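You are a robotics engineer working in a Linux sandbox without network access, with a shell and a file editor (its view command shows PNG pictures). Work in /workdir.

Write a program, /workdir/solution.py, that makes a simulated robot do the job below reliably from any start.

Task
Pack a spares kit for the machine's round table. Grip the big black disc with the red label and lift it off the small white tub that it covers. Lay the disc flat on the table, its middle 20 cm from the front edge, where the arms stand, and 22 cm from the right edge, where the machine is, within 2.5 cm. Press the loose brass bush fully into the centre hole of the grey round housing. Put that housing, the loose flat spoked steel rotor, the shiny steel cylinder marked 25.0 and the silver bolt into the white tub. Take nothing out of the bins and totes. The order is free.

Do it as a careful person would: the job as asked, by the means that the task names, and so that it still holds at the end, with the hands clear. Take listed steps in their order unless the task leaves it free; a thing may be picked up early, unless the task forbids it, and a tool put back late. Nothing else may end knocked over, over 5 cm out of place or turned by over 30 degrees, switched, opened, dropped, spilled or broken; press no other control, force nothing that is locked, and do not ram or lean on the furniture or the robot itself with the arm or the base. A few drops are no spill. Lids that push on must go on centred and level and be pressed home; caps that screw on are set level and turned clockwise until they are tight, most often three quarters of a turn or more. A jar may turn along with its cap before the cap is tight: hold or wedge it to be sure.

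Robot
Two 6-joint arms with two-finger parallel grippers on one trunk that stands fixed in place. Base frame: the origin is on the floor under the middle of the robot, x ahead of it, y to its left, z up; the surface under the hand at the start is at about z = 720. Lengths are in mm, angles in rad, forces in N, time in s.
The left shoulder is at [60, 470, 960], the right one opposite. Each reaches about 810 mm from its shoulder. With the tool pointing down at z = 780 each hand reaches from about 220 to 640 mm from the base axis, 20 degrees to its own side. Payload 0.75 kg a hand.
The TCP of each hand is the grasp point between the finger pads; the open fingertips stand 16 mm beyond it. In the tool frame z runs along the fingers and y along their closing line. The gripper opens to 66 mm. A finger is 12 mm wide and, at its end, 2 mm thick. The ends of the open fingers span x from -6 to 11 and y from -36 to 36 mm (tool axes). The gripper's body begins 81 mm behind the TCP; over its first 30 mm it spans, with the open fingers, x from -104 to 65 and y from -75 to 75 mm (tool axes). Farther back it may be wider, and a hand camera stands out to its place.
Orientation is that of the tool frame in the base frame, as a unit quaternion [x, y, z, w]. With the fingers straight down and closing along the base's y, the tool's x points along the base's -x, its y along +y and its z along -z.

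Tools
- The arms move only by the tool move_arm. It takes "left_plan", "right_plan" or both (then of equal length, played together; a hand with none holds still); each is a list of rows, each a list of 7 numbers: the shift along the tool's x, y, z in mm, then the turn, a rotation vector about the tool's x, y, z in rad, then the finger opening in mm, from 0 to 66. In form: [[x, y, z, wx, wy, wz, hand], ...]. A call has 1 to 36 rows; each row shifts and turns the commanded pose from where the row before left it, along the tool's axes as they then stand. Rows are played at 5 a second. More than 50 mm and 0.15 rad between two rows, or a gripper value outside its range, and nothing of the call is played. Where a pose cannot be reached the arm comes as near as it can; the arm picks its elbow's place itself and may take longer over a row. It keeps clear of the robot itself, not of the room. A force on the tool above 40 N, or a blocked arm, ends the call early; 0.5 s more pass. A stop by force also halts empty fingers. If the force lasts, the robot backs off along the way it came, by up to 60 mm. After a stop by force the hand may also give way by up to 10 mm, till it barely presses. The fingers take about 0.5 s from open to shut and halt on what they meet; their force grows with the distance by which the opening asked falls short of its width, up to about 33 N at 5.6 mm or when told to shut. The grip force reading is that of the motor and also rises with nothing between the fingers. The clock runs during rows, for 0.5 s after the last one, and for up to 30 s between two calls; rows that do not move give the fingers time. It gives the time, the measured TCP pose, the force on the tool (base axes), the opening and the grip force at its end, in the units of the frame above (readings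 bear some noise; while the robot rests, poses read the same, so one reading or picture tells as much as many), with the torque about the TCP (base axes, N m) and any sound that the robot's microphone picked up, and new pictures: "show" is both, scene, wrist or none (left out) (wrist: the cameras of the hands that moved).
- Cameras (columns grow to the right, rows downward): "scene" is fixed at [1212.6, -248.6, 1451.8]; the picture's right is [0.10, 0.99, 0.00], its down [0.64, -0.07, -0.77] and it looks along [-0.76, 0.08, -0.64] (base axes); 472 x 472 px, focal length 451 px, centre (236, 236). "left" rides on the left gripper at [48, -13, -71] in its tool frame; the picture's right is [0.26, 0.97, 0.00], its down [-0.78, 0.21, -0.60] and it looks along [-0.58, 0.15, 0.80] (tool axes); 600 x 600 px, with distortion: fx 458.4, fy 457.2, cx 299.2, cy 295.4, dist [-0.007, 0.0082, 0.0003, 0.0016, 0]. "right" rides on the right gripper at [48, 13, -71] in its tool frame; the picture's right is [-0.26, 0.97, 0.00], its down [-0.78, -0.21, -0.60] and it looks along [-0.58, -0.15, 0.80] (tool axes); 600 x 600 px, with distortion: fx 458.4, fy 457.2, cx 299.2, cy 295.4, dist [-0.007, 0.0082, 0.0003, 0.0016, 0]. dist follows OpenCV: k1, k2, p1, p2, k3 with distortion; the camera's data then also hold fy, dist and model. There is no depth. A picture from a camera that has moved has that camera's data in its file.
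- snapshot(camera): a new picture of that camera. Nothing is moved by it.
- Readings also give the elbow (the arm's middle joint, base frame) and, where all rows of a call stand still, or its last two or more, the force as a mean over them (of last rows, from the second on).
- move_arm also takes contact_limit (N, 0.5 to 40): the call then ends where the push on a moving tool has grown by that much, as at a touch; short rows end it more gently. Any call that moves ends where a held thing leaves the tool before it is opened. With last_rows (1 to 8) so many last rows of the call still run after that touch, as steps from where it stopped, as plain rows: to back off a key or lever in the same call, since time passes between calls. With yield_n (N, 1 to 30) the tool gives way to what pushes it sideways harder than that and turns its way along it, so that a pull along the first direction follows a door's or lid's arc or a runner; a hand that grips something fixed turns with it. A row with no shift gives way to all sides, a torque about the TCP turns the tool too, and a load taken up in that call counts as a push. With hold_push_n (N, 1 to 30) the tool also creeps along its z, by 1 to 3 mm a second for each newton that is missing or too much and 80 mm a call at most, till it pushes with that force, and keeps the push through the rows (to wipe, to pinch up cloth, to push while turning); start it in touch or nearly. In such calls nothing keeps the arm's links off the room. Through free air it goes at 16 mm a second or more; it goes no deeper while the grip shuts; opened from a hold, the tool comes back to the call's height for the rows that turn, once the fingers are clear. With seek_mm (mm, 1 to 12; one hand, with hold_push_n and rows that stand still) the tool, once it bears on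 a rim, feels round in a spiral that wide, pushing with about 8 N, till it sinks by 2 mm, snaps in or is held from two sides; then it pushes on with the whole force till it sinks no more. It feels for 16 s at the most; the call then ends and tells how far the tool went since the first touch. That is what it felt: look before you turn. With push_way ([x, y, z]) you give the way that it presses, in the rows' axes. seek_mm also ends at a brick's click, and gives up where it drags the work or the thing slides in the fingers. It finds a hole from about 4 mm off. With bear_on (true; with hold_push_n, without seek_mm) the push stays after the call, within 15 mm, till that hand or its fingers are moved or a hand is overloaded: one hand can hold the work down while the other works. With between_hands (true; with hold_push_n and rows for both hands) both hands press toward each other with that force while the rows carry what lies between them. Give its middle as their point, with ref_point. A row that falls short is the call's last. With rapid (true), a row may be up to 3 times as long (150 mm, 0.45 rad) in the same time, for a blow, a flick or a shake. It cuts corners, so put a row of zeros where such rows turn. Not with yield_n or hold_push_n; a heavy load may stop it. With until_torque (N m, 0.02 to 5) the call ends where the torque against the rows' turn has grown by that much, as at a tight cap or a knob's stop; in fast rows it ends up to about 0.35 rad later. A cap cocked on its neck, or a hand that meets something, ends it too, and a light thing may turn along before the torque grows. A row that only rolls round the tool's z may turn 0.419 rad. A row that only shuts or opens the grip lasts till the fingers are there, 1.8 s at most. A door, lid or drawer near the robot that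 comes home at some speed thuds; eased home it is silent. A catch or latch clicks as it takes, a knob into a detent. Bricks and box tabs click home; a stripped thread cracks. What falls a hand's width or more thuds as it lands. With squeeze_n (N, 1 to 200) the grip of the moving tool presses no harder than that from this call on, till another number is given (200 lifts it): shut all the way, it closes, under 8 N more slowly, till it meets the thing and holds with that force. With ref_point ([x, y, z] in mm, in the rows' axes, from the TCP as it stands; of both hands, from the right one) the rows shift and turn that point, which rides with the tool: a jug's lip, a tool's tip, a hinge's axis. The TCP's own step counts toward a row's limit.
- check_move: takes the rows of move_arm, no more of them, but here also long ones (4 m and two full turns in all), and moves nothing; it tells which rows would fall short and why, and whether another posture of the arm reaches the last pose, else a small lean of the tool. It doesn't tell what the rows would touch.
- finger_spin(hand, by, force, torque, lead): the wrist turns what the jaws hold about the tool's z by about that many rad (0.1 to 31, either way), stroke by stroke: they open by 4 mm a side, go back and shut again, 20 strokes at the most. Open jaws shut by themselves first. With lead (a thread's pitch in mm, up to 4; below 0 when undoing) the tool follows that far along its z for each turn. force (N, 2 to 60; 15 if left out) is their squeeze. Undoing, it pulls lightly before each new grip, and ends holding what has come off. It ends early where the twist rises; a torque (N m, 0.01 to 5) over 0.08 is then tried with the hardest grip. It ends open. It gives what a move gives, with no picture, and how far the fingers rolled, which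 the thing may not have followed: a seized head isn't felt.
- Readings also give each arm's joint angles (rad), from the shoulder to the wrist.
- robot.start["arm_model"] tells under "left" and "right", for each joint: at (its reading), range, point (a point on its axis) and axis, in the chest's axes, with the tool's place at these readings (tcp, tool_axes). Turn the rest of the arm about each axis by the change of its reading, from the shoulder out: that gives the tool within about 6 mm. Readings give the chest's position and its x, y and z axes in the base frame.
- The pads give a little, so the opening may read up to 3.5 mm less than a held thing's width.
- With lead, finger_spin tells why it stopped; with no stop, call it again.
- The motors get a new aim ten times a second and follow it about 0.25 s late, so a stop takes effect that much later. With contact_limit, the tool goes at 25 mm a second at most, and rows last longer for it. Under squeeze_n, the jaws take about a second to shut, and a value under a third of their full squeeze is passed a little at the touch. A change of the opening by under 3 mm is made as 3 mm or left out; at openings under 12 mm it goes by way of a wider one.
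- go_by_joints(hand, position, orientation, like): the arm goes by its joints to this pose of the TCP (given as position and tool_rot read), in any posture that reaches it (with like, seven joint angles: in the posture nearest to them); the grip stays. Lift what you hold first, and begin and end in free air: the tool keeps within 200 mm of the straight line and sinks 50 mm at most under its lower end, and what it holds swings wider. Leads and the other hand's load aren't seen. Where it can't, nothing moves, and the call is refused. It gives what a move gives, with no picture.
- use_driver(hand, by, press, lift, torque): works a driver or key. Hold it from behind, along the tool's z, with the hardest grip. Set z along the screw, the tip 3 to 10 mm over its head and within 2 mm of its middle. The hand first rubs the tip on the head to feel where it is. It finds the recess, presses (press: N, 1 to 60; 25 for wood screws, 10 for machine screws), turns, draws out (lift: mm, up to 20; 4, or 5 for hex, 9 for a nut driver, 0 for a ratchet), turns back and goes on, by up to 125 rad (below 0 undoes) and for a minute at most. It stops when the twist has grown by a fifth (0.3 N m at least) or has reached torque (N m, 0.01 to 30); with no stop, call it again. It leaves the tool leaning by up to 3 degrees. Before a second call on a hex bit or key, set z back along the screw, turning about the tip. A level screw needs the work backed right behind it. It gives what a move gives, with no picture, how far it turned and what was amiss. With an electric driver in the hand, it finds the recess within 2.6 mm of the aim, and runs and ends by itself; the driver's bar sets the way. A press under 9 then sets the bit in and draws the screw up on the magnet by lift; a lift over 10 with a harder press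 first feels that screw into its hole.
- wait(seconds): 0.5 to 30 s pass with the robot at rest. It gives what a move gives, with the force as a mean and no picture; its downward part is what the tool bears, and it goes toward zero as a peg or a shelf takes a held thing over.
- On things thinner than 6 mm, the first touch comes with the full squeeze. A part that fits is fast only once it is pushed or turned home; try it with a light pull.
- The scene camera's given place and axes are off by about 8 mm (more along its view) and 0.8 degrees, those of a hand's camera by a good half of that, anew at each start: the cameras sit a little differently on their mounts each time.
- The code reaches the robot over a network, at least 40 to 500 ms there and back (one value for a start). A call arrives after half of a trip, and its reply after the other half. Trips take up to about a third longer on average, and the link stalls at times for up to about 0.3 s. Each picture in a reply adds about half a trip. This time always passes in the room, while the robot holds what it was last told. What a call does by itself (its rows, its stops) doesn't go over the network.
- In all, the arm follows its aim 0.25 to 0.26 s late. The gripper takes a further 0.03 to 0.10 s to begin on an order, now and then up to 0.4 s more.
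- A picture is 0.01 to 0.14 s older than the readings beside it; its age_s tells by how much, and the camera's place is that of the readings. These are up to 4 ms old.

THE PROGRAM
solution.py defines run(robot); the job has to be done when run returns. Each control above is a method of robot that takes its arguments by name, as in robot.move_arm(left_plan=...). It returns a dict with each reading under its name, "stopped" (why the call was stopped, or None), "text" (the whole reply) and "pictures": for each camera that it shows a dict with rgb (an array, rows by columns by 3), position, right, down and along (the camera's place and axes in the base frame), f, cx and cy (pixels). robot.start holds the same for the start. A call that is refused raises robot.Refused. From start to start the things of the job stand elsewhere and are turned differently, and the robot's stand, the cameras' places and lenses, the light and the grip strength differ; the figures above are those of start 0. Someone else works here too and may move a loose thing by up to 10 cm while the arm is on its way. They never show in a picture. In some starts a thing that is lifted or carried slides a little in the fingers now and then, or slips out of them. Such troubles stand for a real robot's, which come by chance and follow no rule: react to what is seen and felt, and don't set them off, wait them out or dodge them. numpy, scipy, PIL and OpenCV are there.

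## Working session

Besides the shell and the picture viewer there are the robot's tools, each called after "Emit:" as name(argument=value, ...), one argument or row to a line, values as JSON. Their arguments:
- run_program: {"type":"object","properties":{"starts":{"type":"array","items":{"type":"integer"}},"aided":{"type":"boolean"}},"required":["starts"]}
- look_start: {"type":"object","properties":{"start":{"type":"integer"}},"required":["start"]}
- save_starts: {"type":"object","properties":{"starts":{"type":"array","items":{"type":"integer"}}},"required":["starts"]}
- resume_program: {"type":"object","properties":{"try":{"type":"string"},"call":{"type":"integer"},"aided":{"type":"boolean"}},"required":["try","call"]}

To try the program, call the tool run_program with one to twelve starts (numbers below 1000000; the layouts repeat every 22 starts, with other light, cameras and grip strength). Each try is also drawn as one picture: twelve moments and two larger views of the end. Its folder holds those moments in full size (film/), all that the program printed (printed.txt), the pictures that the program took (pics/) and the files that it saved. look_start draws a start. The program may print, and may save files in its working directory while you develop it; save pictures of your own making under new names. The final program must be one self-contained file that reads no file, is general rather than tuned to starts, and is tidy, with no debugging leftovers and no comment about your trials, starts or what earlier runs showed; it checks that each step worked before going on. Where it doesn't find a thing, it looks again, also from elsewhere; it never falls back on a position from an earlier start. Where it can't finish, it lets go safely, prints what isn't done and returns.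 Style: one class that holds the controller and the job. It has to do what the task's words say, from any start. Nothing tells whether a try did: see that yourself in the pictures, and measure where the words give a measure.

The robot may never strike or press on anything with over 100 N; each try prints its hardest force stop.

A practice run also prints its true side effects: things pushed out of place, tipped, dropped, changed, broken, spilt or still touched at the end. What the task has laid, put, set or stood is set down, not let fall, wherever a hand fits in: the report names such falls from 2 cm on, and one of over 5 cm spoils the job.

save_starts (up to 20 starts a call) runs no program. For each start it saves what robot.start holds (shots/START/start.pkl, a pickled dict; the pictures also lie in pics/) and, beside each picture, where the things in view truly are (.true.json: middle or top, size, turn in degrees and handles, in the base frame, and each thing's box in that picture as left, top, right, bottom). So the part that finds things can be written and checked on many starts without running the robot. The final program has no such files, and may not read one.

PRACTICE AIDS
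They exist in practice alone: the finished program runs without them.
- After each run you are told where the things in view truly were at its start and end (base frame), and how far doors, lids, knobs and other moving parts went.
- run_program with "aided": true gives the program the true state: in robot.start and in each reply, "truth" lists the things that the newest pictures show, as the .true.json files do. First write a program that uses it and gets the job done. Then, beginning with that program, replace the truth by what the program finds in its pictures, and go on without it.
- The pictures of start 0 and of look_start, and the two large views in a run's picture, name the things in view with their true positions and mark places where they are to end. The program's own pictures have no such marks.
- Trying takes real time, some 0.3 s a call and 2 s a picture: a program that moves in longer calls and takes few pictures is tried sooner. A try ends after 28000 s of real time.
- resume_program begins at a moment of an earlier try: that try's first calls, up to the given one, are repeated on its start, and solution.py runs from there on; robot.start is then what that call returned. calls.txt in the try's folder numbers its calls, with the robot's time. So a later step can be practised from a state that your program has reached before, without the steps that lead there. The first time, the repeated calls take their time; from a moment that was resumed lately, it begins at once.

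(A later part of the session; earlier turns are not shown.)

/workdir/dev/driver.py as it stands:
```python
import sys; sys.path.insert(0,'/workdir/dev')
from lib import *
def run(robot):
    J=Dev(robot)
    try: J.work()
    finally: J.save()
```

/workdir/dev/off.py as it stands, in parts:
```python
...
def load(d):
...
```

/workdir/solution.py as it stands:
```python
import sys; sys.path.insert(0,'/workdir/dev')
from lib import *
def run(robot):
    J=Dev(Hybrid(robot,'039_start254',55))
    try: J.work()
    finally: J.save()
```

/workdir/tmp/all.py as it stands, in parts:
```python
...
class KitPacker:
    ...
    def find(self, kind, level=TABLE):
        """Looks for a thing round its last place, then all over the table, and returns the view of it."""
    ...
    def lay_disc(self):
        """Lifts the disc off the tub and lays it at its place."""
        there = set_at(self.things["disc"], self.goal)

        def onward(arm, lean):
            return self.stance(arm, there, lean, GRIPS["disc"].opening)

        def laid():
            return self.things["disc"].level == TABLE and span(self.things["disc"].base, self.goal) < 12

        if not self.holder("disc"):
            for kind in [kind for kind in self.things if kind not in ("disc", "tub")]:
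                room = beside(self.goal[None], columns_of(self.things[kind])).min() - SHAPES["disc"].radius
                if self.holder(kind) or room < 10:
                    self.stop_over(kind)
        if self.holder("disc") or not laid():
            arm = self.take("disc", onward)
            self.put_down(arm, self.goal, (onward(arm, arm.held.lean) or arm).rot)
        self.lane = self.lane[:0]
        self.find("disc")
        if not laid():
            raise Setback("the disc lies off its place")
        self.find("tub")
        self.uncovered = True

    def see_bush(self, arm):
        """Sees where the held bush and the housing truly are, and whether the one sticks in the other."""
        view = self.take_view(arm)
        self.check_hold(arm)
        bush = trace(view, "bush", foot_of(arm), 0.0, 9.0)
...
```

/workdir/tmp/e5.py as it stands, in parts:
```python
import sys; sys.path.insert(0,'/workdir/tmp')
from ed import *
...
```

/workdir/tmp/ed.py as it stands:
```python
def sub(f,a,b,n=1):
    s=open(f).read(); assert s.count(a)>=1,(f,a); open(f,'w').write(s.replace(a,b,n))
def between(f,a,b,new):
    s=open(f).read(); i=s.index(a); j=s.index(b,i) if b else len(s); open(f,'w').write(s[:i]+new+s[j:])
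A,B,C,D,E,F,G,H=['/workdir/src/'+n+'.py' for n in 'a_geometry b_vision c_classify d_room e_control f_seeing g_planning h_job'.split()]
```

```bash
cd /workdir && grep -n "" runs/041_start254/out.txt | sed -n '/\[55\]/,$p' | grep -v "  ->" | cut -d: -f2- | cut -c1-200 | head -70
```

```text
[55]   see bolt [445.9 -95.7 720. ] yaw 341 fit 1.00 view 1.00 truth ([453.0, -95.0, 727.0], 713.0, -22.0, 60)
[55] grip disc right lean 26.0 yaw 47.38 cost 9.65 draw [-54.2 -58.9   0. ] ['bolt']
[55] SETBACK no hand gets at the bolt
[56]   mv r t 176.2 to [ 390. -138.  913.] err [0.3 1.4 1.4] D 502 F [7.8, 8.4, 1.7] gap 66.0  
[57]   mv r t 178.2 to [ 377. -130.  913.] err [ 0.2 -0.1 -0.4] D 498 F [-3.3, -3.5, -3.4] gap 66.0  
[58]   see bolt [445.6 -95.9 720. ] yaw 341 fit 0.99 view 1.00 truth ([453.0, -95.0, 727.0], 713.0, -22.0, 60)
[58] make room bolt {'disc': np.float64(17.978253344107614), 'housing': np.float64(195.374027447351), 'bush': np.float64(252.8144735608011), 'cylinder': np.float64(224.229357753697), 'rotor': np.float
[58] grip disc right lean 26.0 yaw 47.37 cost 21.62 draw [-54.2 -58.9   0. ] []
[60]   mv r t 183.5 to [470. -24. 874.] err [-0.8  1.4  1.7] D 527 F [6.8, 8.2, 0.2] gap 45.9  
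[61]   see disc [492.8  -0.6 745. ] yaw -0 fit 0.97 view 0.41 truth ([498.0, 2.0, 773.0], 745.0, -90.0, 0)
[62]   mv r t 186.2 to [480. -15. 844.] err [ 0.5 -0.7  2. ] D 535 F [-3.7, -5.9, -2.9] gap 45.9  
[63]   mv r t 188.1 to [484. -10. 831.] err [-1.8 -0.3 -1.5] D 540 F [-7.3, -7.8, -3.3] gap 45.9  
[64]   mv r t 190.4 to [491.  -3. 811.] err [0.4 1.1 1.1] D 549 F [2.3, 2.9, -3.1] gap 45.9  
[67]   mv r t 198.0 to [437. -60. 812.] err [-0.4  0.7  0.8] D 468 F [2.5, 2.9, -0.2] gap 22.0 disc 
[68]   mv r t 200.1 to [437. -60. 826.] err [ 1.4  2.2 -0.7] D 470 F [5.3, 5.4, -8.5] gap 22.0 disc 
[69]   mv r t 207.7 to [ 511. -283.  807.] err [-0.4 -0.2 -1.1] D 415 F [0.0, -0.6, -6.8] gap 22.0 disc 
[70]   mv r t 210.1 to [ 511. -283.  785.] err [3.4 2.4 7.4] D 416 F [-2.8, -3.0, -2.2] gap 22.0 disc 
[73]   mv r t 215.4 to [ 515. -281.  838.] err [ 0.8 -0.2  4.2] D 420 F [6.3, 3.8, 0.5] gap 45.9  
[75]   mv r t 221.0 to [ 459. -279.  959.] err [-2.3 -0.1  0.5] D 511 F [-4.9, -0.7, -1.5] gap 66.0  
[76]   see disc [ 517.  -282.2  721.3] yaw -0 fit 0.99 view 0.94 truth ([522.0, -279.0, 748.0], 720.0, -143.0, 0)
[77]   mv r t 225.0 to [ 359. -110.  958.] err [1.1 1.  0.7] D 500 F [2.9, 3.4, -2.1] gap 66.0  
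[78]   see tub [439.2 -58.2 720.3] yaw 1 fit 1.00 view 1.00 truth ([444.0, -58.0, 750.0], 720.0, -90.0, 0)
[78] grip bush left lean 0.0 yaw -44.1 cost 0.0 draw [0. 0. 0.] []
[80]   mv r t 232.1 to [ 300. -420. 1000.] err [-1.7 -0.8  1.7] D 343 F [-1.4, -1.8, -0.3] gap 66.0  
[81]   mv l t 236.7 to [383. 157. 835.] err [-1.  -0.1  0.3] D 457 F [-4.9, 5.1, -0.9] gap 38.1  
[82]   see bush [381.9 159.3 718.5] yaw 0 fit 1.00 view 1.00 truth ([387.0, 160.0, 726.0], 720.0, -90.0, 0)
[83]   mv l t 240.1 to [384. 157. 764.] err [-0.9  0.  -1.2] D 451 F [-2.1, 2.3, -1.2] gap 38.1  
[84]   see bush [381.1 159.1 720.4] yaw -0 fit 0.90 view 1.00 truth ([387.0, 160.0, 726.0], 720.0, -90.0, 0)
[85]   mv l t 243.0 to [383. 157. 745.] err [-1.   0.4 -0.4] D 451 F [-4.4, 4.6, -1.8] gap 38.1  
[88]   mv l t 248.0 to [383. 157. 759.] err [-1.   0.4 -2.8] D 451 F [3.8, -5.1, -3.0] gap 19.2 bush 
[89]   mv l t 252.3 to [337.  90. 806.] err [-0.9  0.7 -0.2] D 472 F [-2.4, 4.9, -2.3] gap 19.2 bush 
[90]   see bush [335.   93.4 781.3] yaw 0 fit 0.94 view 0.78 truth ([341.0, 95.0, 788.0], 781.0, -100.0, 0)
[90]   see housing [335.   93.4 720.7] yaw -0 fit 0.91 view 0.76 truth ([341.0, 95.0, 735.0], 720.0, -174.0, 0)
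[90] rel [-0.1  0.1 61.1]
[91]   mv l t 255.6 to [337.  90. 781.] err [-1.2  1.1 -1.4] D 470 F [-3.0, 5.3, -2.1] gap 19.2 bush 
[92]   see bush [334.4  93.9 754.7] yaw -0 fit 0.85 view 0.78 truth ([341.0, 95.0, 762.0], 755.0, -100.0, 0)
[92]   see housing [334.5  93.8 720.3] yaw -0 fit 0.92 view 0.54 truth ([341.0, 95.0, 735.0], 720.0, -174.0, 0)
[92] rel [-0.2  0.1 34.6]
[93]   mv l t 259.5 to [337.  91. 767.] err [-0.5 -0.2 -0.5] D 470 F [2.9, -3.7, -1.5] gap 19.2 bush 
[94]   press 4.0 [335.5  90.6 766.2] [-6.1, 7.1, 8.4]
[96]   see bush [333.6  93.3 742.6] yaw -0 fit 0.89 view 0.78 truth ([340.0, 95.0, 749.0], 742.0, -99.0, 1)
[96]   see housing [334.8  92.9 720.1] yaw -0 fit 0.89 view 0.49 truth ([341.0, 94.0, 735.0], 720.0, -174.0, 0)
[96] rel [-1.2  0.4 22.6]
[96] miss [-0.7 -0.7 -0.1] aim [ 0.5 -0.7  0. ]
[97]   press 16.0 [335.1  90.8 765.3] [6.6, -9.6, 18.9]
[99]   see bush [333.2  93.6 742.5] yaw -0 fit 0.77 view 0.78 truth ([340.0, 95.0, 749.0], 742.0, -99.0, 3)
[99]   see housing [334.5  93.2 720. ] yaw -0 fit 0.88 view 0.50 truth ([341.0, 94.0, 735.0], 720.0, -174.0, 0)
[99] rel [-1.4  0.4 22.5]
[100]   mv l t 271.4 to [337.  90. 778.] err [-0.1 -1.  -0.2] D 471 F [5.6, -7.0, -2.4] gap 19.2 bush 
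[101]   see bush [334.8  91.6 755. ] yaw -0 fit 0.87 view 0.78 truth ([341.0, 93.0, 761.0], 754.0, -99.0, 2)
[101]   see housing [334.8  92.9 720.3] yaw -0 fit 0.92 view 0.58 truth ([341.0, 94.0, 735.0], 720.0, -174.0, 0)
[101] rel [-0.1 -1.2 34.9]
[102]   mv l t 275.3 to [337.  89. 765.] err [-1.   0.7 -0.6] D 471 F [-1.9, 3.0, -1.9] gap 19.2 bush 
[103]   press 4.0 [335.6  90.5 763.7] [-3.5, 4.9, 7.9]
[105]   see bush [333.1  93.4 741.7] yaw -0 fit 0.94 view 0.76 truth ([340.0, 94.0, 747.0], 740.0, -100.0, 3)
[105]   see housing [333.2  93.2 720.2] yaw -0 fit 0.85 view 0.56 truth ([339.0, 94.0, 735.0], 720.0, -174.0, 0)
[105] rel [-0.2  0.3 21.7]
[106]   press 21.0 [334.2  91.5 759.9] [2.1, -2.2, 17.6]
[108]   see bush [332.3  94.  737.1] yaw 0 fit 0.96 view 0.78 truth ([338.0, 95.0, 744.0], 737.0, -100.0, 1)
[108]   see housing [332.1  94.2 720. ] yaw -0 fit 0.90 view 0.52 truth ([338.0, 95.0, 735.0], 720.0, -175.0, 0)
[108] rel [ 0.2 -0.2 17.1]
[111]   mv l t 289.7 to [334.  90. 777.] err [-0.5 -0.2 -0.4] D 472 F [1.4, -1.3, -2.4] gap 23.2  
[113]   mv l t 294.6 to [336.  89. 767.] err [-0.2  0.2  1.4] D 470 F [-4.2, 4.9, -0.7] gap 12.1  
[114]   press 27.0 [335.   89.6 766.8] [5.2, -6.7, 24.1]
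[115] top press [-1.4  0.7  0.3]
[116]   mv l t 301.2 to [336.  89. 792.] err [-0.4 -0.4  0. ] D 472 F [-1.4, 1.9, -2.2] gap 12.1  
[118]   see bushed housing [331.3  93.4 720.1] yaw -0 fit 0.91 view 1.00 truth ([337.0, 95.0, 735.0], 720.0, -174.0, 0)
[118] proud 0.15 True [736.0, 749.0]
[118] pinch left 20.0 0.55 [439.3 -58.1 720. ] -> [540. 255. 720.]
[120]   mv l t 310.5 to [437.  -3. 830.] err [-1.3 -0.7 -2.6] D 569 F [11.3, -17.8, -2.2] gap 22.0  
```

```bash
cd /workdir && grep -n "" runs/041_start254/out.txt | sed -n '/\[118\] proud/,$p' | grep -v "  ->\|  mv " | cut -d: -f2- | cut -c1-200 | head -70
```

```text
[118] proud 0.15 True [736.0, 749.0]
[118] pinch left 20.0 0.55 [439.3 -58.1 720. ] -> [540. 255. 720.]
[121]   see tub [439.2 -58.1 719.8] yaw 1 fit 0.95 view 0.29 truth ([444.0, -58.0, 750.0], 720.0, -90.0, 0)
[133]   see tub [541.6 254.5 720.8] yaw 0 fit 0.99 view 1.00 truth ([546.0, 254.0, 750.0], 720.0, -90.0, 0)
[133] grip bolt right lean 15.0 yaw -18.62 cost 5.32 draw [0. 0. 0.] []
[137]   see bolt [ 441.6 -117.3  720. ] yaw 7 fit 0.95 view 1.00 truth ([450.0, -118.0, 727.0], 713.0, 2.0, 60)
[137] grip bolt right lean 15.0 yaw 7.33 cost 3.8 draw [0. 0. 0.] []
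[139]   see bolt [ 440.4 -119.1  720. ] yaw 7 fit 0.92 view 1.00 truth ([450.0, -118.0, 727.0], 713.0, 2.0, 60)
[146] stopover bolt [375.  15. 720.]
[151] grip bolt left lean 5.0 yaw 6.06 cost 5.91 draw [0. 0. 0.] []
[155]   see bolt [376.7  15.9 720. ] yaw 9 fit 1.02 view 1.00 truth ([385.0, 16.0, 727.0], 713.0, 3.0, 60)
[164]   see tub [539.5 256.4 720.8] yaw 0 fit 0.86 view 0.50 truth ([546.0, 254.0, 750.0], 720.0, -90.0, 0)
[166] short 2.51
[172]   see tub [545.6 250.8 719.9] yaw 2 fit 0.99 view 1.00 truth ([550.0, 250.0, 750.0], 720.0, -88.0, 0)
[172] in tub bolt None None
[172]   see bolt NONE truth ([585.0, 270.0, 731.0], 717.0, 87.0, 60)
[172] grip cylinder left lean -8.0 yaw -84.17 cost 2.92 draw [0. 0. 0.] []
[174]   see cylinder [450.4 152.1 718.1] yaw 0 fit 0.98 view 1.00 truth ([456.0, 152.0, 732.0], 720.0, -1.0, 0)
[176]   see cylinder [450.8 151.6 719.2] yaw 0 fit 0.90 view 1.00 truth ([456.0, 152.0, 732.0], 720.0, -1.0, 0)
[183]   see tub [544.9 251.4 720.8] yaw 92 fit 0.93 view 0.66 truth ([550.0, 250.0, 750.0], 720.0, -88.0, 0)
[185] short 1.08
[191]   see tub [548.4 245.  720.1] yaw 4 fit 1.00 view 1.00 truth ([553.0, 244.0, 750.0], 720.0, -87.0, 0)
[191] in tub cylinder [-23.5   0.2   4. ] 1.0
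[191] grip bushed housing left lean 0.0 yaw -54.2 cost 0.56 draw [0. 0. 0.] []
[193]   see bushed housing [331.4  93.4 720.6] yaw -0 fit 0.92 view 1.00 truth ([337.0, 95.0, 735.0], 720.0, -174.0, 0)
[195]   see bushed housing [331.9  93.3 720.3] yaw -0 fit 0.92 view 1.00 truth ([337.0, 95.0, 735.0], 720.0, -174.0, 0)
[201]   see tub [546.3 246.6 721. ] yaw 4 fit 0.80 view 0.65 truth ([553.0, 244.0, 750.0], 720.0, -87.0, 0)
[203] short 1.48
[209]   see tub [546.8 248.  720.3] yaw 4 fit 1.00 view 1.00 truth ([552.0, 246.0, 750.0], 720.0, -86.0, 0)
[209] in tub bushed housing [24.5  5.3  7.4] 0.82
[209] grip rotor left lean 5.0 yaw -29.91 cost 1.07 draw [0. 0. 0.] []
[211]   see rotor [389.3 282.2 719. ] yaw 0 fit 0.81 view 1.00 truth ([394.0, 282.0, 726.0], 720.0, 105.0, 0)
[213]   see rotor [388.1 282.2 720.6] yaw -0 fit 0.67 view 1.00 truth ([394.0, 282.0, 726.0], 720.0, 105.0, 0)
[221]   see tub [551.3 246.7 719.7] yaw 94 fit 0.79 view 0.63 truth ([552.0, 246.0, 750.0], 720.0, -86.0, 0)
[223] short 1.78
[229]   see tub [546.2 247.5 719. ] yaw 4 fit 1.00 view 1.00 truth ([552.0, 246.0, 750.0], 720.0, -86.0, 0)
[229] in tub rotor [-21.3  -7.7  25.4] 0.83
[229] pinch left 26.0 -85.77 [545.6 247.8 719.9] -> [492.5  -0.6 720. ]
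[232]   see tub [546.8 245.8 720.2] yaw 5 fit 0.93 view 0.32 truth ([552.0, 246.0, 750.0], 720.0, -86.0, 0)
[244]   see tub [494.8   2.2 716.7] yaw 5 fit 0.98 view 1.00 truth ([496.0, 3.0, 750.0], 720.0, -85.0, 0)
[248]   see disc [ 516.  -282.1  721. ] yaw -0 fit 1.00 view 0.97 truth ([522.0, -279.0, 748.0], 720.0, -143.0, 0)
[250]   see tub [492.3   3.1 719.2] yaw 5 fit 0.99 view 1.00 truth ([496.0, 3.0, 750.0], 720.0, -85.0, 0)
```

```bash
cd /workdir && cat > tmp/e91.py <<'EOF'
import sys; sys.path.insert(0,'/workdir/tmp')
from ed import *
sub(H,'''        self.uncovered = True

''','''        self.uncovered = True
        pushed, self.wedged = self.wedged & set(self.things), set()
        for kind in pushed:
            self.find(kind)

''')
EOF
python3 tmp/e91.py && cp dev/driver.py solution.py && cat tmp/sum2.sh
```

```text
#!/bin/bash
# very short digest
for d in /workdir/runs/$1_*; do echo -n "$(basename $d): "; grep "SETBACK\|HANGING\|press 16\|press 21\|press 24\|press 4.0\|proud\|short\|make room\|NONE\|top press" $d/out.txt | sed 's/ truth.*//; s/; the commanded.*//; s/.*press 4.0.*/t/; s/.*press 16.*/P/; s/.*press 21.*/P21/; s/.*press 24.*/P24/; s/.*HANGING.*/H/; s/.*short \([-0-9]*\).*/s\1/; s/.*top press/tp/; s/.*proud \([^ ]*\) \([TF]\).*/pr\1\2/; s/ see \(.*\) NONE/no-\1/; s/the right arm was stopped in row [0-9]* (right hand)://' | tr '\n' ' ' | sed 's/  */ /g' | cut -c1-700; echo; done
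```

Emit:
run_program(
  starts=[264,265,266,267,268,269,270,271,272,273,274],
  aided=true,
)

```text
start 264: the program ran to its end; ended at 502 s after 219 calls; force stops 0; side effects: none; picture: runs/042_start264/film.png
truly, at the start (base frame, mm): disc middle [540.0, -162.0, 773.0], turned -90.0 degrees; tall housing middle [369.0, -25.0, 735.0], turned -38.0 degrees; rotor middle [528.0, 176.0, 726.0], turned -58.0 degrees; weighing tub middle [540.0, -162.0, 750.0], turned -90.0 degrees; setting master middle [475.0, 62.0, 732.0], turned -155.0 degrees; bolt middle [365.0, -327.0, 729.0], turned 2.0 degrees; brass bush middle [430.0, -2.0, 726.0], turned -90.0 degrees; parts scale tare button middle [394.0, 263.0, 739.0], slid to -0.0 (shut 0.0, open 2.0); parts scale middle [480.0, 318.0, 729.0], turned -90.0 degrees
truly, at the end (base frame, mm): disc middle [523.0, -376.0, 748.0], turned -111.0 degrees; stores table top [520.0, -150.0, 720.0], turned -90.0 degrees; tall housing middle [561.0, -168.0, 739.0], turned -92.0 degrees; rotor middle [521.0, -161.0, 755.0], turned -139.0 degrees; weighing tub middle [538.0, -163.0, 750.0], turned -92.0 degrees; setting master middle [515.0, -157.0, 736.0], turned 137.0 degrees; bolt middle [558.0, -128.0, 733.0], turned 2.0 degrees; parts scale tare button middle [394.0, 263.0, 739.0], slid to -0.0 (shut 0.0, open 2.0); parts scale middle [480.0, 318.0, 729.0], turned -90.0 degrees; brass bush middle [561.0, -168.0, 747.0], turned -139.0 degrees
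truly, parts that move: parts scale tare button slides from 0 (shut) to 2 (open) mm: -0 at the start, -0 to -0 on the way, -0 at the end
The kit is packed.

start 265: the program ran to its end; ended at 573 s after 216 calls; force stops 0; side effects: none; picture: runs/042_start265/film.png
truly, at the start (base frame, mm): disc middle [592.0, -100.0, 773.0], turned -90.0 degrees; tall housing middle [377.0, -123.0, 735.0], turned -162.0 degrees; rotor middle [657.0, 174.0, 726.0], turned -120.0 degrees; weighing tub middle [592.0, -100.0, 750.0], turned -90.0 degrees; setting master middle [536.0, 125.0, 732.0], turned 164.0 degrees; bolt middle [451.0, -191.0, 729.0], turned 65.0 degrees; brass bush middle [482.0, 60.0, 726.0], turned -90.0 degrees; parts scale tare button middle [446.0, 325.0, 739.0], slid to -0.0 (shut 0.0, open 2.0); parts scale middle [532.0, 380.0, 729.0], turned -90.0 degrees
truly, at the end (base frame, mm): disc middle [520.0, -379.0, 748.0], turned -158.0 degrees; stores table top [520.0, -150.0, 720.0], turned -90.0 degrees; tall housing middle [619.0, -104.0, 739.0], turned 149.0 degrees; rotor middle [576.0, -101.0, 758.0], turned 142.0 degrees; weighing tub middle [595.0, -102.0, 750.0], turned -92.0 degrees; setting master middle [572.0, -97.0, 736.0], turned 88.0 degrees; parts scale tare button middle [446.0, 325.0, 739.0], slid to -0.0 (shut 0.0, open 2.0); parts scale middle [532.0, 380.0, 729.0], turned -90.0 degrees
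truly, parts that move: parts scale tare button slides from 0 (shut) to 2 (open) mm: -0 at the start, -0 to -0 on the way, -0 at the end
The kit is packed.

start 266: the program ran to its end; ended at 540 s after 219 calls; force stops 0; side effects: none; picture: runs/042_start266/film.png
truly, at the start (base frame, mm): disc middle [522.0, 0.0, 773.0], turned -90.0 degrees; stores table top [320.0, -50.0, 720.0], turned -90.0 degrees; tall housing middle [324.0, 77.0, 735.0], turned -18.0 degrees; rotor middle [323.0, 299.0, 726.0], turned 15.0 degrees; weighing tub middle [522.0, 0.0, 750.0], turned -90.0 degrees; setting master middle [495.0, 266.0, 732.0], turned 134.0 degrees; bolt middle [402.0, 32.0, 729.0], turned -117.0 degrees; brass bush middle [412.0, 160.0, 726.0], turned -90.0 degrees; parts scale tare button middle [376.0, 425.0, 739.0], slid to -0.0 (shut 0.0, open 2.0); parts scale middle [462.0, 480.0, 729.0], turned -90.0 degrees
truly, at the end (base frame, mm): disc middle [325.0, -282.0, 748.0], turned -146.0 degrees; stores table top [320.0, -50.0, 720.0], turned -90.0 degrees; tall housing middle [546.0, -6.0, 739.0], turned -105.0 degrees; rotor middle [504.0, 1.0, 755.0], turned 3.0 degrees; weighing tub middle [523.0, -2.0, 750.0], turned -93.0 degrees; bolt middle [534.0, 32.0, 733.0], turned 179.0 degrees; parts scale tare button middle [376.0, 425.0, 739.0], slid to -0.0 (shut 0.0, open 2.0); parts scale middle [462.0, 480.0, 729.0], turned -90.0 degrees
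truly, parts that move: parts scale tare button slides from 0 (shut) to 2 (open) mm: -0 at the start, -0 to -0 on the way, -0 at the end
The kit is packed.

start 267: the program ran to its end; ended at 507 s after 192 calls; force stops 0; side effects: none; picture: runs/042_start267/film.png
truly, at the start (base frame, mm): disc middle [490.0, -139.0, 773.0], turned -90.0 degrees; tall housing middle [308.0, -26.0, 735.0], turned 72.0 degrees; rotor middle [468.0, 184.0, 726.0], turned 73.0 degrees; weighing tub middle [490.0, -139.0, 750.0], turned -90.0 degrees; setting master middle [473.0, 81.0, 732.0], turned -142.0 degrees; bolt middle [339.0, -165.0, 729.0], turned 160.0 degrees; brass bush middle [380.0, 21.0, 726.0], turned -90.0 degrees; parts scale tare button middle [344.0, 286.0, 739.0], slid to -0.0 (shut 0.0, open 2.0); parts scale middle [430.0, 341.0, 729.0], turned -90.0 degrees
truly, at the end (base frame, mm): disc middle [470.0, -330.0, 748.0], turned -109.0 degrees; tall housing middle [497.0, -145.0, 739.0], turned 7.0 degrees; rotor middle [456.0, -139.0, 758.0], turned -15.0 degrees; weighing tub middle [474.0, -142.0, 750.0], turned -93.0 degrees; parts scale tare button middle [344.0, 286.0, 739.0], slid to -0.0 (shut 0.0, open 2.0); parts scale middle [430.0, 341.0, 729.0], turned -90.0 degrees; brass bush middle [497.0, -145.0, 747.0], turned -164.0 degrees
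truly, parts that move: parts scale tare button slides from 0 (shut) to 2 (open) mm: -0 at the start, -0 to -0 on the way, -0 at the end
The kit is packed.

start 268: the program ran to its end; ended at 595 s after 217 calls; force stops 0; side effects: none; picture: runs/042_start268/film.png
truly, at the start (base frame, mm): disc middle [521.0, -100.0, 773.0], turned -90.0 degrees; stores table top [420.0, -150.0, 720.0], turned -90.0 degrees; tall housing middle [331.0, -46.0, 735.0], turned 0.0 degrees; rotor middle [524.0, 228.0, 726.0], turned -132.0 degrees; weighing tub middle [521.0, -100.0, 750.0], turned -90.0 degrees; setting master middle [595.0, 80.0, 732.0], turned -111.0 degrees; bolt middle [290.0, -208.0, 729.0], turned 26.0 degrees; brass bush middle [411.0, 60.0, 726.0], turned -90.0 degrees; parts scale tare button middle [375.0, 325.0, 739.0], slid to -0.0 (shut 0.0, open 2.0)
truly, at the end (base frame, mm): disc middle [419.0, -381.0, 748.0], turned -160.0 degrees; stores table top [420.0, -150.0, 720.0], turned -90.0 degrees; tall housing middle [543.0, -103.0, 739.0], turned -64.0 degrees; rotor middle [502.0, -96.0, 755.0], turned 133.0 degrees; weighing tub middle [519.0, -99.0, 750.0], turned -91.0 degrees; setting master middle [496.0, -94.0, 736.0], turned 145.0 degrees; bolt middle [534.0, -63.0, 733.0], turned -2.0 degrees; parts scale middle [461.0, 380.0, 729.0], turned -90.0 degrees; batch card middle [320.0, 640.0, 720.0], turned -90.0 degrees; ink pad middle [540.0, 590.0, 728.0], turned -90.0 degrees; rubber stamp middle [520.0, 700.0, 759.0], turned -90.0 degrees
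truly, parts that move: parts scale tare button slides from 0 (shut) to 2 (open) mm: -0 at the start, -0 to -0 on the way, -0 at the end
The kit is packed.

start 269: the program ran to its end; ended at 545 s after 232 calls; force stops 0; side effects: none; picture: runs/042_start269/film.png
truly, at the start (base frame, mm): disc middle [490.0, -10.0, 773.0], turned -90.0 degrees; stores table top [470.0, -100.0, 720.0], turned -90.0 degrees; tall housing middle [294.0, 121.0, 735.0], turned -174.0 degrees; rotor middle [541.0, 247.0, 726.0], turned 75.0 degrees; weighing tub middle [490.0, -10.0, 750.0], turned -90.0 degrees; setting master middle [631.0, 170.0, 732.0], turned -74.0 degrees; bolt middle [337.0, 51.0, 729.0], turned -125.0 degrees; brass bush middle [380.0, 150.0, 726.0], turned -90.0 degrees; parts scale tare button middle [344.0, 415.0, 739.0], slid to -0.0 (shut 0.0, open 2.0); parts scale middle [430.0, 470.0, 729.0], turned -90.0 degrees
truly, at the end (base frame, mm): disc middle [479.0, -324.0, 748.0], turned -164.0 degrees; tall housing middle [484.0, 12.0, 739.0], turned -114.0 degrees; rotor middle [489.0, -33.0, 755.0], turned 100.0 degrees; weighing tub middle [487.0, -12.0, 750.0], turned -90.0 degrees; setting master middle [494.0, -34.0, 736.0], turned -79.0 degrees; bolt middle [522.0, -5.0, 733.0], turned -90.0 degrees; parts scale tare button middle [344.0, 415.0, 739.0], slid to -0.0 (shut 0.0, open 2.0); parts scale middle [430.0, 470.0, 729.0], turned -90.0 degrees
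truly, parts that move: parts scale tare button slides from 0 (shut) to 2 (open) mm: -0 at the start, -0 to -0 on the way, -0 at the end
The kit is packed.

start 270: the program ran to its end; ended at 618 s after 218 calls; force stops 0; side effects: none; picture: runs/042_start270/film.png
truly, at the start (base frame, mm): disc middle [559.0, -50.0, 773.0], turned -90.0 degrees; stores table top [470.0, -100.0, 720.0], turned -90.0 degrees; tall housing middle [368.0, 76.0, 735.0], turned 104.0 degrees; rotor middle [426.0, 279.0, 726.0], turned -141.0 degrees; weighing tub middle [559.0, -50.0, 750.0], turned -90.0 degrees; setting master middle [524.0, 113.0, 732.0], turned 61.0 degrees; bolt middle [436.0, -28.0, 729.0], turned -54.0 degrees; brass bush middle [449.0, 110.0, 726.0], turned -90.0 degrees; parts scale tare button middle [413.0, 375.0, 739.0], slid to -0.0 (shut 0.0, open 2.0)
truly, at the end (base frame, mm): disc middle [470.0, -329.0, 748.0], turned -143.0 degrees; tall housing middle [583.0, -53.0, 739.0], turned 19.0 degrees; rotor middle [541.0, -47.0, 758.0], turned 123.0 degrees; weighing tub middle [558.0, -52.0, 750.0], turned -93.0 degrees; parts scale tare button middle [413.0, 375.0, 739.0], slid to -0.0 (shut 0.0, open 2.0); parts scale middle [499.0, 430.0, 729.0], turned -90.0 degrees
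truly, parts that move: parts scale tare button slides from 0 (shut) to 2 (open) mm: -0 at the start, -0 to -0 on the way, -0 at the end
The kit is packed.

start 271: the program ran to its end; ended at 584 s after 227 calls; force stops 0; side effects: none; picture: runs/042_start271/film.png
truly, at the start (base frame, mm): disc middle [490.0, -44.0, 773.0], turned -90.0 degrees; tall housing middle [327.0, -25.0, 735.0], turned 12.0 degrees; rotor middle [355.0, 205.0, 726.0], turned -132.0 degrees; weighing tub middle [490.0, -44.0, 750.0], turned -90.0 degrees; setting master middle [507.0, 190.0, 732.0], turned 157.0 degrees; bolt middle [325.0, -86.0, 729.0], turned 169.0 degrees; brass bush middle [380.0, 116.0, 726.0], turned -90.0 degrees; parts scale tare button middle [344.0, 381.0, 739.0], slid to -0.0 (shut 0.0, open 2.0); parts scale middle [430.0, 436.0, 729.0], turned -90.0 degrees
truly, at the end (base frame, mm): disc middle [470.0, -271.0, 748.0], turned -124.0 degrees; stores table top [470.0, -50.0, 720.0], turned -90.0 degrees; tall housing middle [511.0, -50.0, 739.0], turned -55.0 degrees; rotor middle [467.0, -42.0, 755.0], turned 145.0 degrees; weighing tub middle [488.0, -45.0, 750.0], turned -95.0 degrees; setting master middle [465.0, -37.0, 736.0], turned 47.0 degrees; bolt middle [503.0, -10.0, 733.0], turned 173.0 degrees; parts scale tare button middle [344.0, 381.0, 739.0], slid to -0.0 (shut 0.0, open 2.0); parts scale middle [430.0, 436.0, 729.0], turned -90.0 degrees
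truly, parts that move: parts scale tare button slides from 0 (shut) to 2 (open) mm: -0 at the start, -0 to -0 on the way, -0 at the end
The kit is packed.

start 272: the program ran to its end; ended at 533 s after 226 calls; force stops 0; side effects: none; picture: runs/042_start272/film.png
truly, at the start (base frame, mm): disc middle [440.0, -90.0, 773.0], turned -90.0 degrees; tall housing middle [289.0, -19.0, 735.0], turned 138.0 degrees; rotor middle [348.0, 164.0, 726.0], turned 98.0 degrees; weighing tub middle [440.0, -90.0, 750.0], turned -90.0 degrees; setting master middle [469.0, 108.0, 732.0], turned 115.0 degrees; bolt middle [244.0, -104.0, 729.0], turned 123.0 degrees; brass bush middle [330.0, 70.0, 726.0], turned -90.0 degrees; parts scale tare button middle [294.0, 335.0, 739.0], slid to -0.0 (shut 0.0, open 2.0)
truly, at the end (base frame, mm): disc middle [423.0, -272.0, 748.0], turned -106.0 degrees; stores table top [420.0, -50.0, 720.0], turned -90.0 degrees; tall housing middle [464.0, -103.0, 739.0], turned 69.0 degrees; rotor middle [422.0, -95.0, 755.0], turned 8.0 degrees; weighing tub middle [440.0, -98.0, 750.0], turned -94.0 degrees; setting master middle [417.0, -92.0, 736.0], turned 140.0 degrees; bolt middle [461.0, -63.0, 733.0], turned 2.0 degrees; parts scale tare button middle [294.0, 335.0, 739.0], slid to -0.0 (shut 0.0, open 2.0); parts scale middle [380.0, 390.0, 729.0], turned -90.0 degrees; brass bush middle [464.0, -103.0, 747.0], turned -169.0 degrees
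truly, parts that move: parts scale tare button slides from 0 (shut) to 2 (open) mm: -0 at the start, -0 to -0 on the way, -0 at the end
Setback: the left arm was stopped in row 10 (left hand): the held thing left the tool; the commanded pose is now the measured one
Setback: the right arm was stopped in row 6 (right hand): the held thing left the tool; the commanded pose is now the measured one
The kit is packed.

start 273: the program ran to its end; ended at 641 s after 304 calls; force stops 0; side effects: none; picture: runs/042_start273/film.png
truly, at the start (base frame, mm): disc middle [490.0, -209.0, 773.0], turned -90.0 degrees; tall housing middle [331.0, -49.0, 735.0], turned -86.0 degrees; rotor middle [441.0, 114.0, 726.0], turned 17.0 degrees; weighing tub middle [490.0, -209.0, 750.0], turned -90.0 degrees; setting master middle [560.0, 47.0, 732.0], turned -146.0 degrees; bolt middle [373.0, -202.0, 729.0], turned -17.0 degrees; brass bush middle [380.0, -49.0, 726.0], turned -90.0 degrees; parts scale tare button middle [344.0, 216.0, 739.0], slid to -0.0 (shut 0.0, open 2.0); parts scale middle [430.0, 271.0, 729.0], turned -90.0 degrees
truly, at the end (base frame, mm): disc middle [467.0, -379.0, 748.0], turned -109.0 degrees; stores table top [470.0, -150.0, 720.0], turned -90.0 degrees; tall housing middle [518.0, -206.0, 739.0], turned -147.0 degrees; rotor middle [475.0, -203.0, 755.0], turned -60.0 degrees; weighing tub middle [494.0, -204.0, 750.0], turned -90.0 degrees; setting master middle [470.0, -201.0, 736.0], turned 158.0 degrees; parts scale middle [430.0, 271.0, 729.0], turned -90.0 degrees; parts scale tare button middle [344.0, 216.0, 739.0], slid to -0.0 (shut 0.0, open 2.0); brass bush middle [518.0, -206.0, 747.0], turned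 -106.0 degrees
truly, parts that move: parts scale tare button slides from 0 (shut) to 2 (open) mm: -0 at the start, -0 to -0 on the way, -0 at the end
Setback: the left arm was stopped in row 6 (left hand): the held thing left the tool; the commanded pose is now the measured one
Setback: the right arm was stopped in row 6 (right hand): the held thing left the tool; the commanded pose is now the measured one
Setback: the right arm was stopped in row 11 (right hand): the held thing left the tool; the commanded pose is now the measured one
Setback: the right arm was stopped in row 7 (right hand): the held thing left the tool; the commanded pose is now the measured one
Setback: the right arm was stopped in row 8 (right hand): the held thing left the tool; the commanded pose is now the measured one
The kit is packed.

start 274: the program ran to its end; ended at 531 s after 224 calls; force stops 0; side effects: none; picture: runs/042_start274/film.png
truly, at the start (base frame, mm): disc middle [558.0, -50.0, 773.0], turned -90.0 degrees; stores table top [420.0, -100.0, 720.0], turned -90.0 degrees; tall housing middle [377.0, -24.0, 735.0], turned 167.0 degrees; rotor middle [477.0, 234.0, 726.0], turned 170.0 degrees; weighing tub middle [558.0, -50.0, 750.0], turned -90.0 degrees; setting master middle [512.0, 115.0, 732.0], turned -44.0 degrees; bolt middle [441.0, -112.0, 729.0], turned 85.0 degrees; brass bush middle [448.0, 110.0, 726.0], turned -90.0 degrees; parts scale tare button middle [412.0, 375.0, 739.0], slid to -0.0 (shut 0.0, open 2.0); parts scale middle [498.0, 430.0, 729.0], turned -90.0 degrees
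truly, at the end (base frame, mm): disc middle [423.0, -321.0, 748.0], turned -156.0 degrees; stores table top [420.0, -100.0, 720.0], turned -90.0 degrees; tall housing middle [585.0, -56.0, 739.0], turned 107.0 degrees; rotor middle [543.0, -50.0, 755.0], turned 71.0 degrees; weighing tub middle [561.0, -53.0, 750.0], turned -93.0 degrees; setting master middle [538.0, -48.0, 736.0], turned -148.0 degrees; bolt middle [579.0, -19.0, 733.0], turned -4.0 degrees; parts scale tare button middle [412.0, 375.0, 739.0], slid to -0.0 (shut 0.0, open 2.0); parts scale middle [498.0, 430.0, 729.0], turned -90.0 degrees
truly, parts that move: parts scale tare button slides from 0 (shut) to 2 (open) mm: -0 at the start, -0 to -0 on the way, -0 at the end
The kit is packed.
```

```bash
cd /workdir && bash tmp/sum2.sh 042; cat tmp/t67.py; python3 tmp/t67.py 'runs/042_*'
```

```text
042_start264: t t P tp [-1.6 -3.2 -0.8] pr0.13T s5 s-0 s2 [165] no-rotor s0 

042_start265: t P tp [-1.3 0.4 0.6] pr0.22T s2 s0 s0 s3 

042_start266: t P tp [-0.8 0.6 0.2] pr0.2T s3 s0 s5 s0 

042_start267: t P tp [-2.6 4.3 1.1] pr0.21T s1 s0 s1 [151] no-rotor s4 

042_start268: t t t P tp [-1.1 3.7 -0.3] pr0.09T s3 s0 s1 s0 [197] no-rotor 

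042_start269: t t P tp [ 0.3 -0.5 0.4] pr0.35T s1 s1 s0 s1 [213] no-rotor 

042_start270: t P tp [ 0.2 1. -0.2] pr0.02T s2 s1 s2 s3 

042_start271: t t P t t P21 tp [-1.4 4.6 -0.1] pr0.26T s0 s0 s0 s0 

042_start272: t P tp [-0.3 1.8 0.2] pr0.47T [79] no-bolt s0 [112] SETBACK the left arm was stopped in row 10 (left hand): the held thing left the tool s5 s0 [195] SETBACK the held thing left the tool [201] no-rotor s4 [221] no-rotor 

042_start273: t P t t P21 t t P24 tp [-3. -4.8 -0.2] pr0.19T s2 [134] SETBACK the left arm was stopped in row 6 (left hand): the held thing left the tool [144] no-cylinder [174] SETBACK the held thing left the tool s4 s1 [241] SETBACK the held thing left the tool [256] SETBACK the held thing left the tool [273] SETBACK the held thing left the tool s0 

042_start274: t P H tp [-2.9 5.8 -0.7] pr0.06T s1 [122] no-cylinder s1 s2 [183] no-rotor [185] no-rotor s1 [205] no-rotor 

import pickle,numpy as np,glob,os,sys,re
NAME={'disc':'disc','housing':'tall housing','bushed housing':'tall housing','bush':'brass bush','cylinder':'setting master','rotor':'rotor','bolt':'bolt','tub':'weighing tub'}
for d in sorted(glob.glob('runs/'+sys.argv[1])):
    if not os.path.exists(d+'/log.pkl'): continue
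    t=open(d+'/out.txt').read()
    ms=list(re.finditer(r'\[(\d+)\] SETBACK the (\w+) arm was stopped in row (\d+).*left the tool',t))
    if not ms: continue
    L=pickle.load(open(f'{d}/log.pkl','rb'))
    for m in ms:
        i=int(m[1])-1; h=m[2]; kind=re.findall(r'grip (.*?) (?:left|right) lean',t[:m.start()])[-1]
        j=i-1
        while L[j][2].get(h+'_finger_gap',0)<62 and not (L[j][0]=='move_arm' and L[j][1].get(h+'_plan',[[0]*7])[-1][6]>0): j-=1
        g=L[j+2][2]; r=L[i][2]; p0=np.array(g[h+'_position']); p=np.array(r[h+'_position'])
        tr=[x for x in (L[i+2][2].get('truth') or []) if x['name']==NAME[kind] and x['centre'][0]<700]
        print(d[5:],kind,'dt %.1f'%(r['t']-g['t']),'moved',(p-p0).round(),'->',[(x['centre'],x['tilt']) for x in tr[:1]])
```

```bash
cd /workdir && python3 tmp/t67.py '042_*'; grep -v "  ->" runs/042_start273/out.txt | sed -n '/\[22[0-9]\]/,/\[29[0-9]\]/p' | cut -c1-190
```

```text
042_start272 cylinder dt 5.5 moved [-74. -80.  23.] -> [([435.0, 75.0, 732.0], 0)]
042_start272 rotor dt 4.2 moved [  6. -10.  33.] -> [([298.0, 7.0, 726.0], 0)]
042_start273 cylinder dt 4.5 moved [-12.  11.  22.] -> [([547.0, 60.0, 732.0], 0)]
042_start273 cylinder dt 4.6 moved [ 10. -24.  41.] -> [([406.0, -62.0, 732.0], 0)]
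042_start273 rotor dt 5.6 moved [ 63. -88.  34.] -> [([369.0, -59.0, 726.0], 0)]
042_start273 rotor dt 2.3 moved [ 0.  0. 16.] -> [([370.0, -59.0, 726.0], 0)]
042_start273 rotor dt 2.6 moved [-0. -0. 13.] -> [([369.0, -62.0, 726.0], 0)]
[220]   mv l t 482.0 to [435. 124. 760.] err [-0.6 -0.7 -0.6] D 492 F [4.8, -4.8, -0.9] gap 66.1  
[221]   see rotor [433.2 124.  722.4] yaw -0 fit 0.61 view 1.00 truth ([441.0, 114.0, 726.0], 720.0, 17.0, 0)
[222]   mv l t 484.7 to [435. 123. 741.] err [0.3 0.7 1.4] D 495 F [-8.7, 9.1, -0.4] gap 66.1  
[225]   mv l t 489.5 to [436. 122. 756.] err [-1.4  0.4 -4.8] D 494 F [3.1, -2.8, -6.0] gap 52.1 rotor 
[225] stopover rotor [330.   0. 720.]
[226]   mv l t 494.0 to [331.  -2. 761.] err [ 0.5  0.8 -2.1] D 528 F [4.2, -6.2, -4.0] gap 52.1 rotor 
[227]   mv l t 496.2 to [331.  -2. 739.] err [ 1.5 -2.4  3.9] D 529 F [3.9, -8.7, -1.4] gap 52.1 rotor 
[230]   mv l t 501.2 to [333.  -5. 789.] err [-0.2 -0.7  1.1] D 529 F [-1.4, 3.6, -1.6] gap 66.1  
[230] grip rotor right lean 5.0 yaw 59.85 cost 0.32 draw [0. 0. 0.] []
[231]   mv l t 507.4 to [ 300.  420. 1000.] err [0.5 0.2 0.2] D 343 F [5.4, -0.3, -0.2] gap 66.1  
[232]   mv r t 513.1 to [329.  -7. 830.] err [ 0.7  0.6 -0.4] D 523 F [3.8, 7.0, -0.9] gap 66.1  
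[233]   see rotor [330.3   0.2 719.4] yaw 0 fit 0.74 view 1.00 truth ([337.0, -12.0, 726.0], 720.0, -1.0, 0)
[234]   mv r t 516.2 to [330.   0. 760.] err [-0.2 -1.  -0. ] D 524 F [-1.2, -0.5, -0.8] gap 66.1  
[235]   see rotor [329.6  -0.1 719.1] yaw 0 fit 0.73 view 1.00 truth ([337.0, -12.0, 726.0], 720.0, -1.0, 0)
[236]   mv r t 518.9 to [331.   2. 740.] err [-0.3 -1.2 -0.4] D 525 F [0.5, 2.3, -1.5] gap 66.1  
[239]   mv r t 523.7 to [331.   0. 753.] err [-0.6 -1.5 -2.6] D 524 F [-1.8, -2.8, -3.3] gap 52.1 rotor 
[241] SETBACK the right arm was stopped in row 11 (right hand): the held thing left the tool; the commanded pose is now the measured one
[244]   mv r t 532.8 to [395. -87. 820.] err [-1.5 -1.6 -0.7] D 490 F [-5.2, -5.6, -3.1] gap 11.9  
[246]   mv r t 537.1 to [ 341. -116.  920.] err [-1.8  0.4 -2.7] D 506 F [4.7, 4.8, -1.0] gap 66.1  
[247]   see rotor [364.1 -46.1 716.6] yaw 0 fit 0.94 view 1.00 truth ([369.0, -59.0, 726.0], 720.0, -12.0, 0)
[247] grip rotor right lean 0.0 yaw 54.34 cost 0.18 draw [0. 0. 0.] []
[248]   mv r t 540.6 to [365. -45. 829.] err [-0.6  1.3 -0.8] D 528 F [8.5, 11.5, -0.6] gap 66.1  
[249]   see rotor [363.  -47.3 718.1] yaw 0 fit 0.76 view 1.00 truth ([369.0, -59.0, 726.0], 720.0, -12.0, 0)
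[250]   mv r t 543.8 to [365. -45. 759.] err [-0.3 -1.   1. ] D 522 F [-4.4, -7.2, -1.5] gap 66.1  
[251]   see rotor [362.7 -47.6 718.9] yaw 0 fit 0.63 view 1.00 truth ([369.0, -59.0, 726.0], 720.0, -12.0, 0)
[252]   mv r t 546.5 to [364. -45. 739.] err [-0.2 -1.3  0.4] D 523 F [-6.7, -8.5, -1.1] gap 66.1  
[256] SETBACK the right arm was stopped in row 7 (right hand): the held thing left the tool; the commanded pose is now the measured one
[259]   mv r t 557.3 to [364. -47. 806.] err [ 0.2 -0.5 -1. ] D 524 F [6.3, 7.4, -1.0] gap 11.9  
[261]   mv r t 561.9 to [313. -81. 920.] err [ 1.1 -0.   0.8] D 518 F [7.5, 10.1, 1.5] gap 66.1  
[262]   see rotor [364.2 -48.  716.2] yaw 0 fit 0.58 view 1.00 truth ([370.0, -59.0, 726.0], 720.0, -10.0, 0)
[262] grip rotor right lean 0.0 yaw 54.27 cost 0.17 draw [0. 0. 0.] []
[263]   mv r t 565.3 to [365. -46. 829.] err [ 0.9 -1.  -0.3] D 527 F [-1.0, -2.0, -3.1] gap 66.1  
[264]   see rotor [364.3 -48.2 718. ] yaw 0 fit 0.75 view 1.00 truth ([370.0, -59.0, 726.0], 720.0, -10.0, 0)
[265]   mv r t 568.4 to [366. -46. 759.] err [-0.6  1.5  0.3] D 524 F [-3.4, -5.3, -0.9] gap 66.1  
[266]   see rotor [364.1 -48.1 719. ] yaw 0 fit 0.67 view 1.00 truth ([370.0, -59.0, 726.0], 720.0, -10.0, 0)
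[267]   mv r t 570.7 to [366. -46. 757.] err [-0.4  1.3 -0. ] D 523 F [4.2, 7.4, -2.2] gap 66.1  
[268]   mv r t 573.0 to [366. -46. 737.] err [-1.1 -0.8  1.5] D 523 F [-2.1, -1.9, -0.6] gap 66.1  
[269]   mv r t 574.8 to [366. -46. 737.] err [-0.2  0.2  1.2] D 524 F [-7.1, -8.0, 0.3] gap 66.1  
[273] SETBACK the right arm was stopped in row 8 (right hand): the held thing left the tool; the commanded pose is now the measured one
[276]   mv r t 586.0 to [366. -46. 801.] err [-0.5 -1.  -1.7] D 524 F [7.0, 9.6, -1.4] gap 11.9  
[278]   mv r t 590.5 to [313. -82. 920.] err [0.6 0.4 0.6] D 518 F [1.0, 0.7, -2.3] gap 66.1  
[279]   see rotor [364.3 -49.6 717. ] yaw 0 fit 0.88 view 1.00 truth ([369.0, -62.0, 726.0], 720.0, -10.0, 0)
[279] grip rotor right lean 0.0 yaw 54.14 cost 0.16 draw [0. 0. 0.] []
[280]   mv r t 593.9 to [365. -48. 829.] err [-0.1 -0.8  0.2] D 525 F [-4.2, -3.5, -3.1] gap 66.1  
[281]   see rotor [363.1 -50.7 718.3] yaw 0 fit 0.74 view 1.00 truth ([369.0, -62.0, 726.0], 720.0, -10.0, 0)
[282]   mv r t 597.0 to [365. -48. 759.] err [ 0.2 -0.1 -0. ] D 520 F [-1.3, -2.3, -1.9] gap 66.1  
[283]   see rotor [363.1 -51.1 719. ] yaw 0 fit 0.65 view 1.00 truth ([369.0, -62.0, 726.0], 720.0, -10.0, 0)
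[284]   mv r t 599.3 to [365. -49. 754.] err [ 0.2 -0.8 -0.6] D 520 F [-3.1, -3.2, -1.9] gap 66.1  
[285]   mv r t 601.6 to [365. -49. 734.] err [ 0.  -0.2  3.6] D 521 F [4.5, 5.4, 4.2] gap 65.8  
[286]   mv r t 603.4 to [365. -49. 734.] err [ 0.1 -0.   3.7] D 521 F [5.5, 6.8, 2.1] gap 66.1  
[289]   mv r t 608.2 to [365. -48. 752.] err [-0.6 -1.1 -2. ] D 521 F [4.7, 6.0, -3.9] gap 52.5 rotor 
[290]   mv r t 614.3 to [ 465. -195.  813.] err [ 0.6 -1.2  0.1] D 492 F [-2.4, -0.1, -4.6] gap 52.1 rotor 
```

```bash
cd /workdir && python3 - <<'EOF'
import pickle,numpy as np
L=pickle.load(open('runs/042_start273/log.pkl','rb'))
for i in list(range(236,242))+list(range(252,257))+list(range(269,274))+list(range(286,290)):
    n,k,r=L[i]
    if n=='snapshot': continue
    tr=[(x['centre'],x['tilt']) for x in (r.get('truth') or []) if x['name']=='rotor' and x['centre'][0]<600]
    print(i,n,r['t'],r['right_position'],r['right_finger_gap'],r['right_gripper_force'],r['right_contact_force'],r['stopped'] and r['stopped'][:60],r.get('heard'),tr)
EOF
```

```text
236 move_arm 518.9 [334.7, -5.7, 739.1] 66.1 0.0 [0.5, 2.3, -1.5] None None [([337.0, -12.0, 726.0], 0)]
237 move_arm 520.4 [335.0, -5.9, 739.1] 52.1 32.8 [5.6, 10.8, 0.0] None None [([337.0, -12.0, 726.0], 0)]
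238 move_arm 521.4 [335.0, -5.9, 739.1] 52.1 32.5 [4.8, 9.6, -0.2] None None [([337.0, -12.0, 726.0], 0)]
239 move_arm 523.7 [334.4, -7.4, 750.4] 52.1 32.9 [-1.8, -2.8, -3.3] None None [([337.0, -14.0, 737.0], 0)]
240 move_arm 527.0 [397.8, -94.0, 773.1] 0.0 25.6 [0.0, -0.8, 0.6] stopped in row 11 (right hand): the held thing left the tool None [([369.0, -59.0, 726.0], 0)]
241 go_by_joints 527.9 [398.1, -93.7, 773.2] 0.0 25.8 [6.3, 7.8, -1.6] None None [([369.0, -59.0, 726.0], 0)]
252 move_arm 546.5 [368.5, -52.3, 738.7] 66.1 0.1 [-6.7, -8.5, -1.1] None None [([369.0, -59.0, 726.0], 0)]
253 move_arm 547.9 [368.7, -52.0, 738.9] 52.5 32.6 [0.7, 0.1, -0.9] None None [([369.0, -59.0, 726.0], 0)]
254 move_arm 549.0 [368.8, -52.0, 739.0] 52.5 33.1 [-0.1, 0.3, 0.1] None None [([370.0, -59.0, 726.0], 0)]
255 move_arm 551.3 [368.9, -51.8, 754.9] 0.0 24.3 [0.4, 3.1, 0.1] stopped in row 7 (right hand): the held thing left the tool; None [([370.0, -59.0, 726.0], 0)]
256 go_by_joints 552.1 [368.6, -52.3, 755.0] 0.0 24.1 [3.7, 4.7, -0.3] None None [([370.0, -59.0, 726.0], 0)]
269 move_arm 574.8 [370.0, -51.3, 737.0] 66.1 0.1 [-7.1, -8.0, 0.3] None None [([370.0, -59.0, 726.0], 0)]
270 move_arm 576.3 [370.0, -51.5, 737.2] 52.5 32.7 [-6.7, -7.5, 0.5] None None [([370.0, -60.0, 726.0], 0)]
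271 move_arm 577.3 [370.3, -51.3, 737.2] 52.5 32.7 [-0.1, 0.1, 0.2] None None [([370.0, -59.0, 726.0], 0)]
272 move_arm 579.9 [370.1, -51.6, 750.2] 0.0 25.7 [4.9, 4.7, -0.1] stopped in row 8 (right hand): the held thing left the tool; None [([369.0, -62.0, 726.0], 0)]
273 go_by_joints 580.8 [370.1, -51.7, 750.2] 0.0 25.2 [4.5, 5.1, -2.6] None None [([369.0, -62.0, 726.0], 0)]
286 move_arm 603.4 [369.3, -54.6, 736.9] 66.1 0.1 [5.5, 6.8, 2.1] None None [([369.0, -62.0, 726.0], 0)]
287 move_arm 604.9 [369.5, -54.1, 736.9] 52.5 33.5 [-2.2, -2.0, -0.6] None None [([370.0, -62.0, 726.0], 0)]
288 move_arm 606.0 [369.5, -54.0, 736.9] 52.5 32.8 [-2.1, -2.3, -0.3] None None [([370.0, -62.0, 726.0], 0)]
289 move_arm 608.2 [368.9, -55.1, 748.8] 52.5 32.9 [4.7, 6.0, -3.9] None None [([369.0, -63.0, 738.0], 0)]
```

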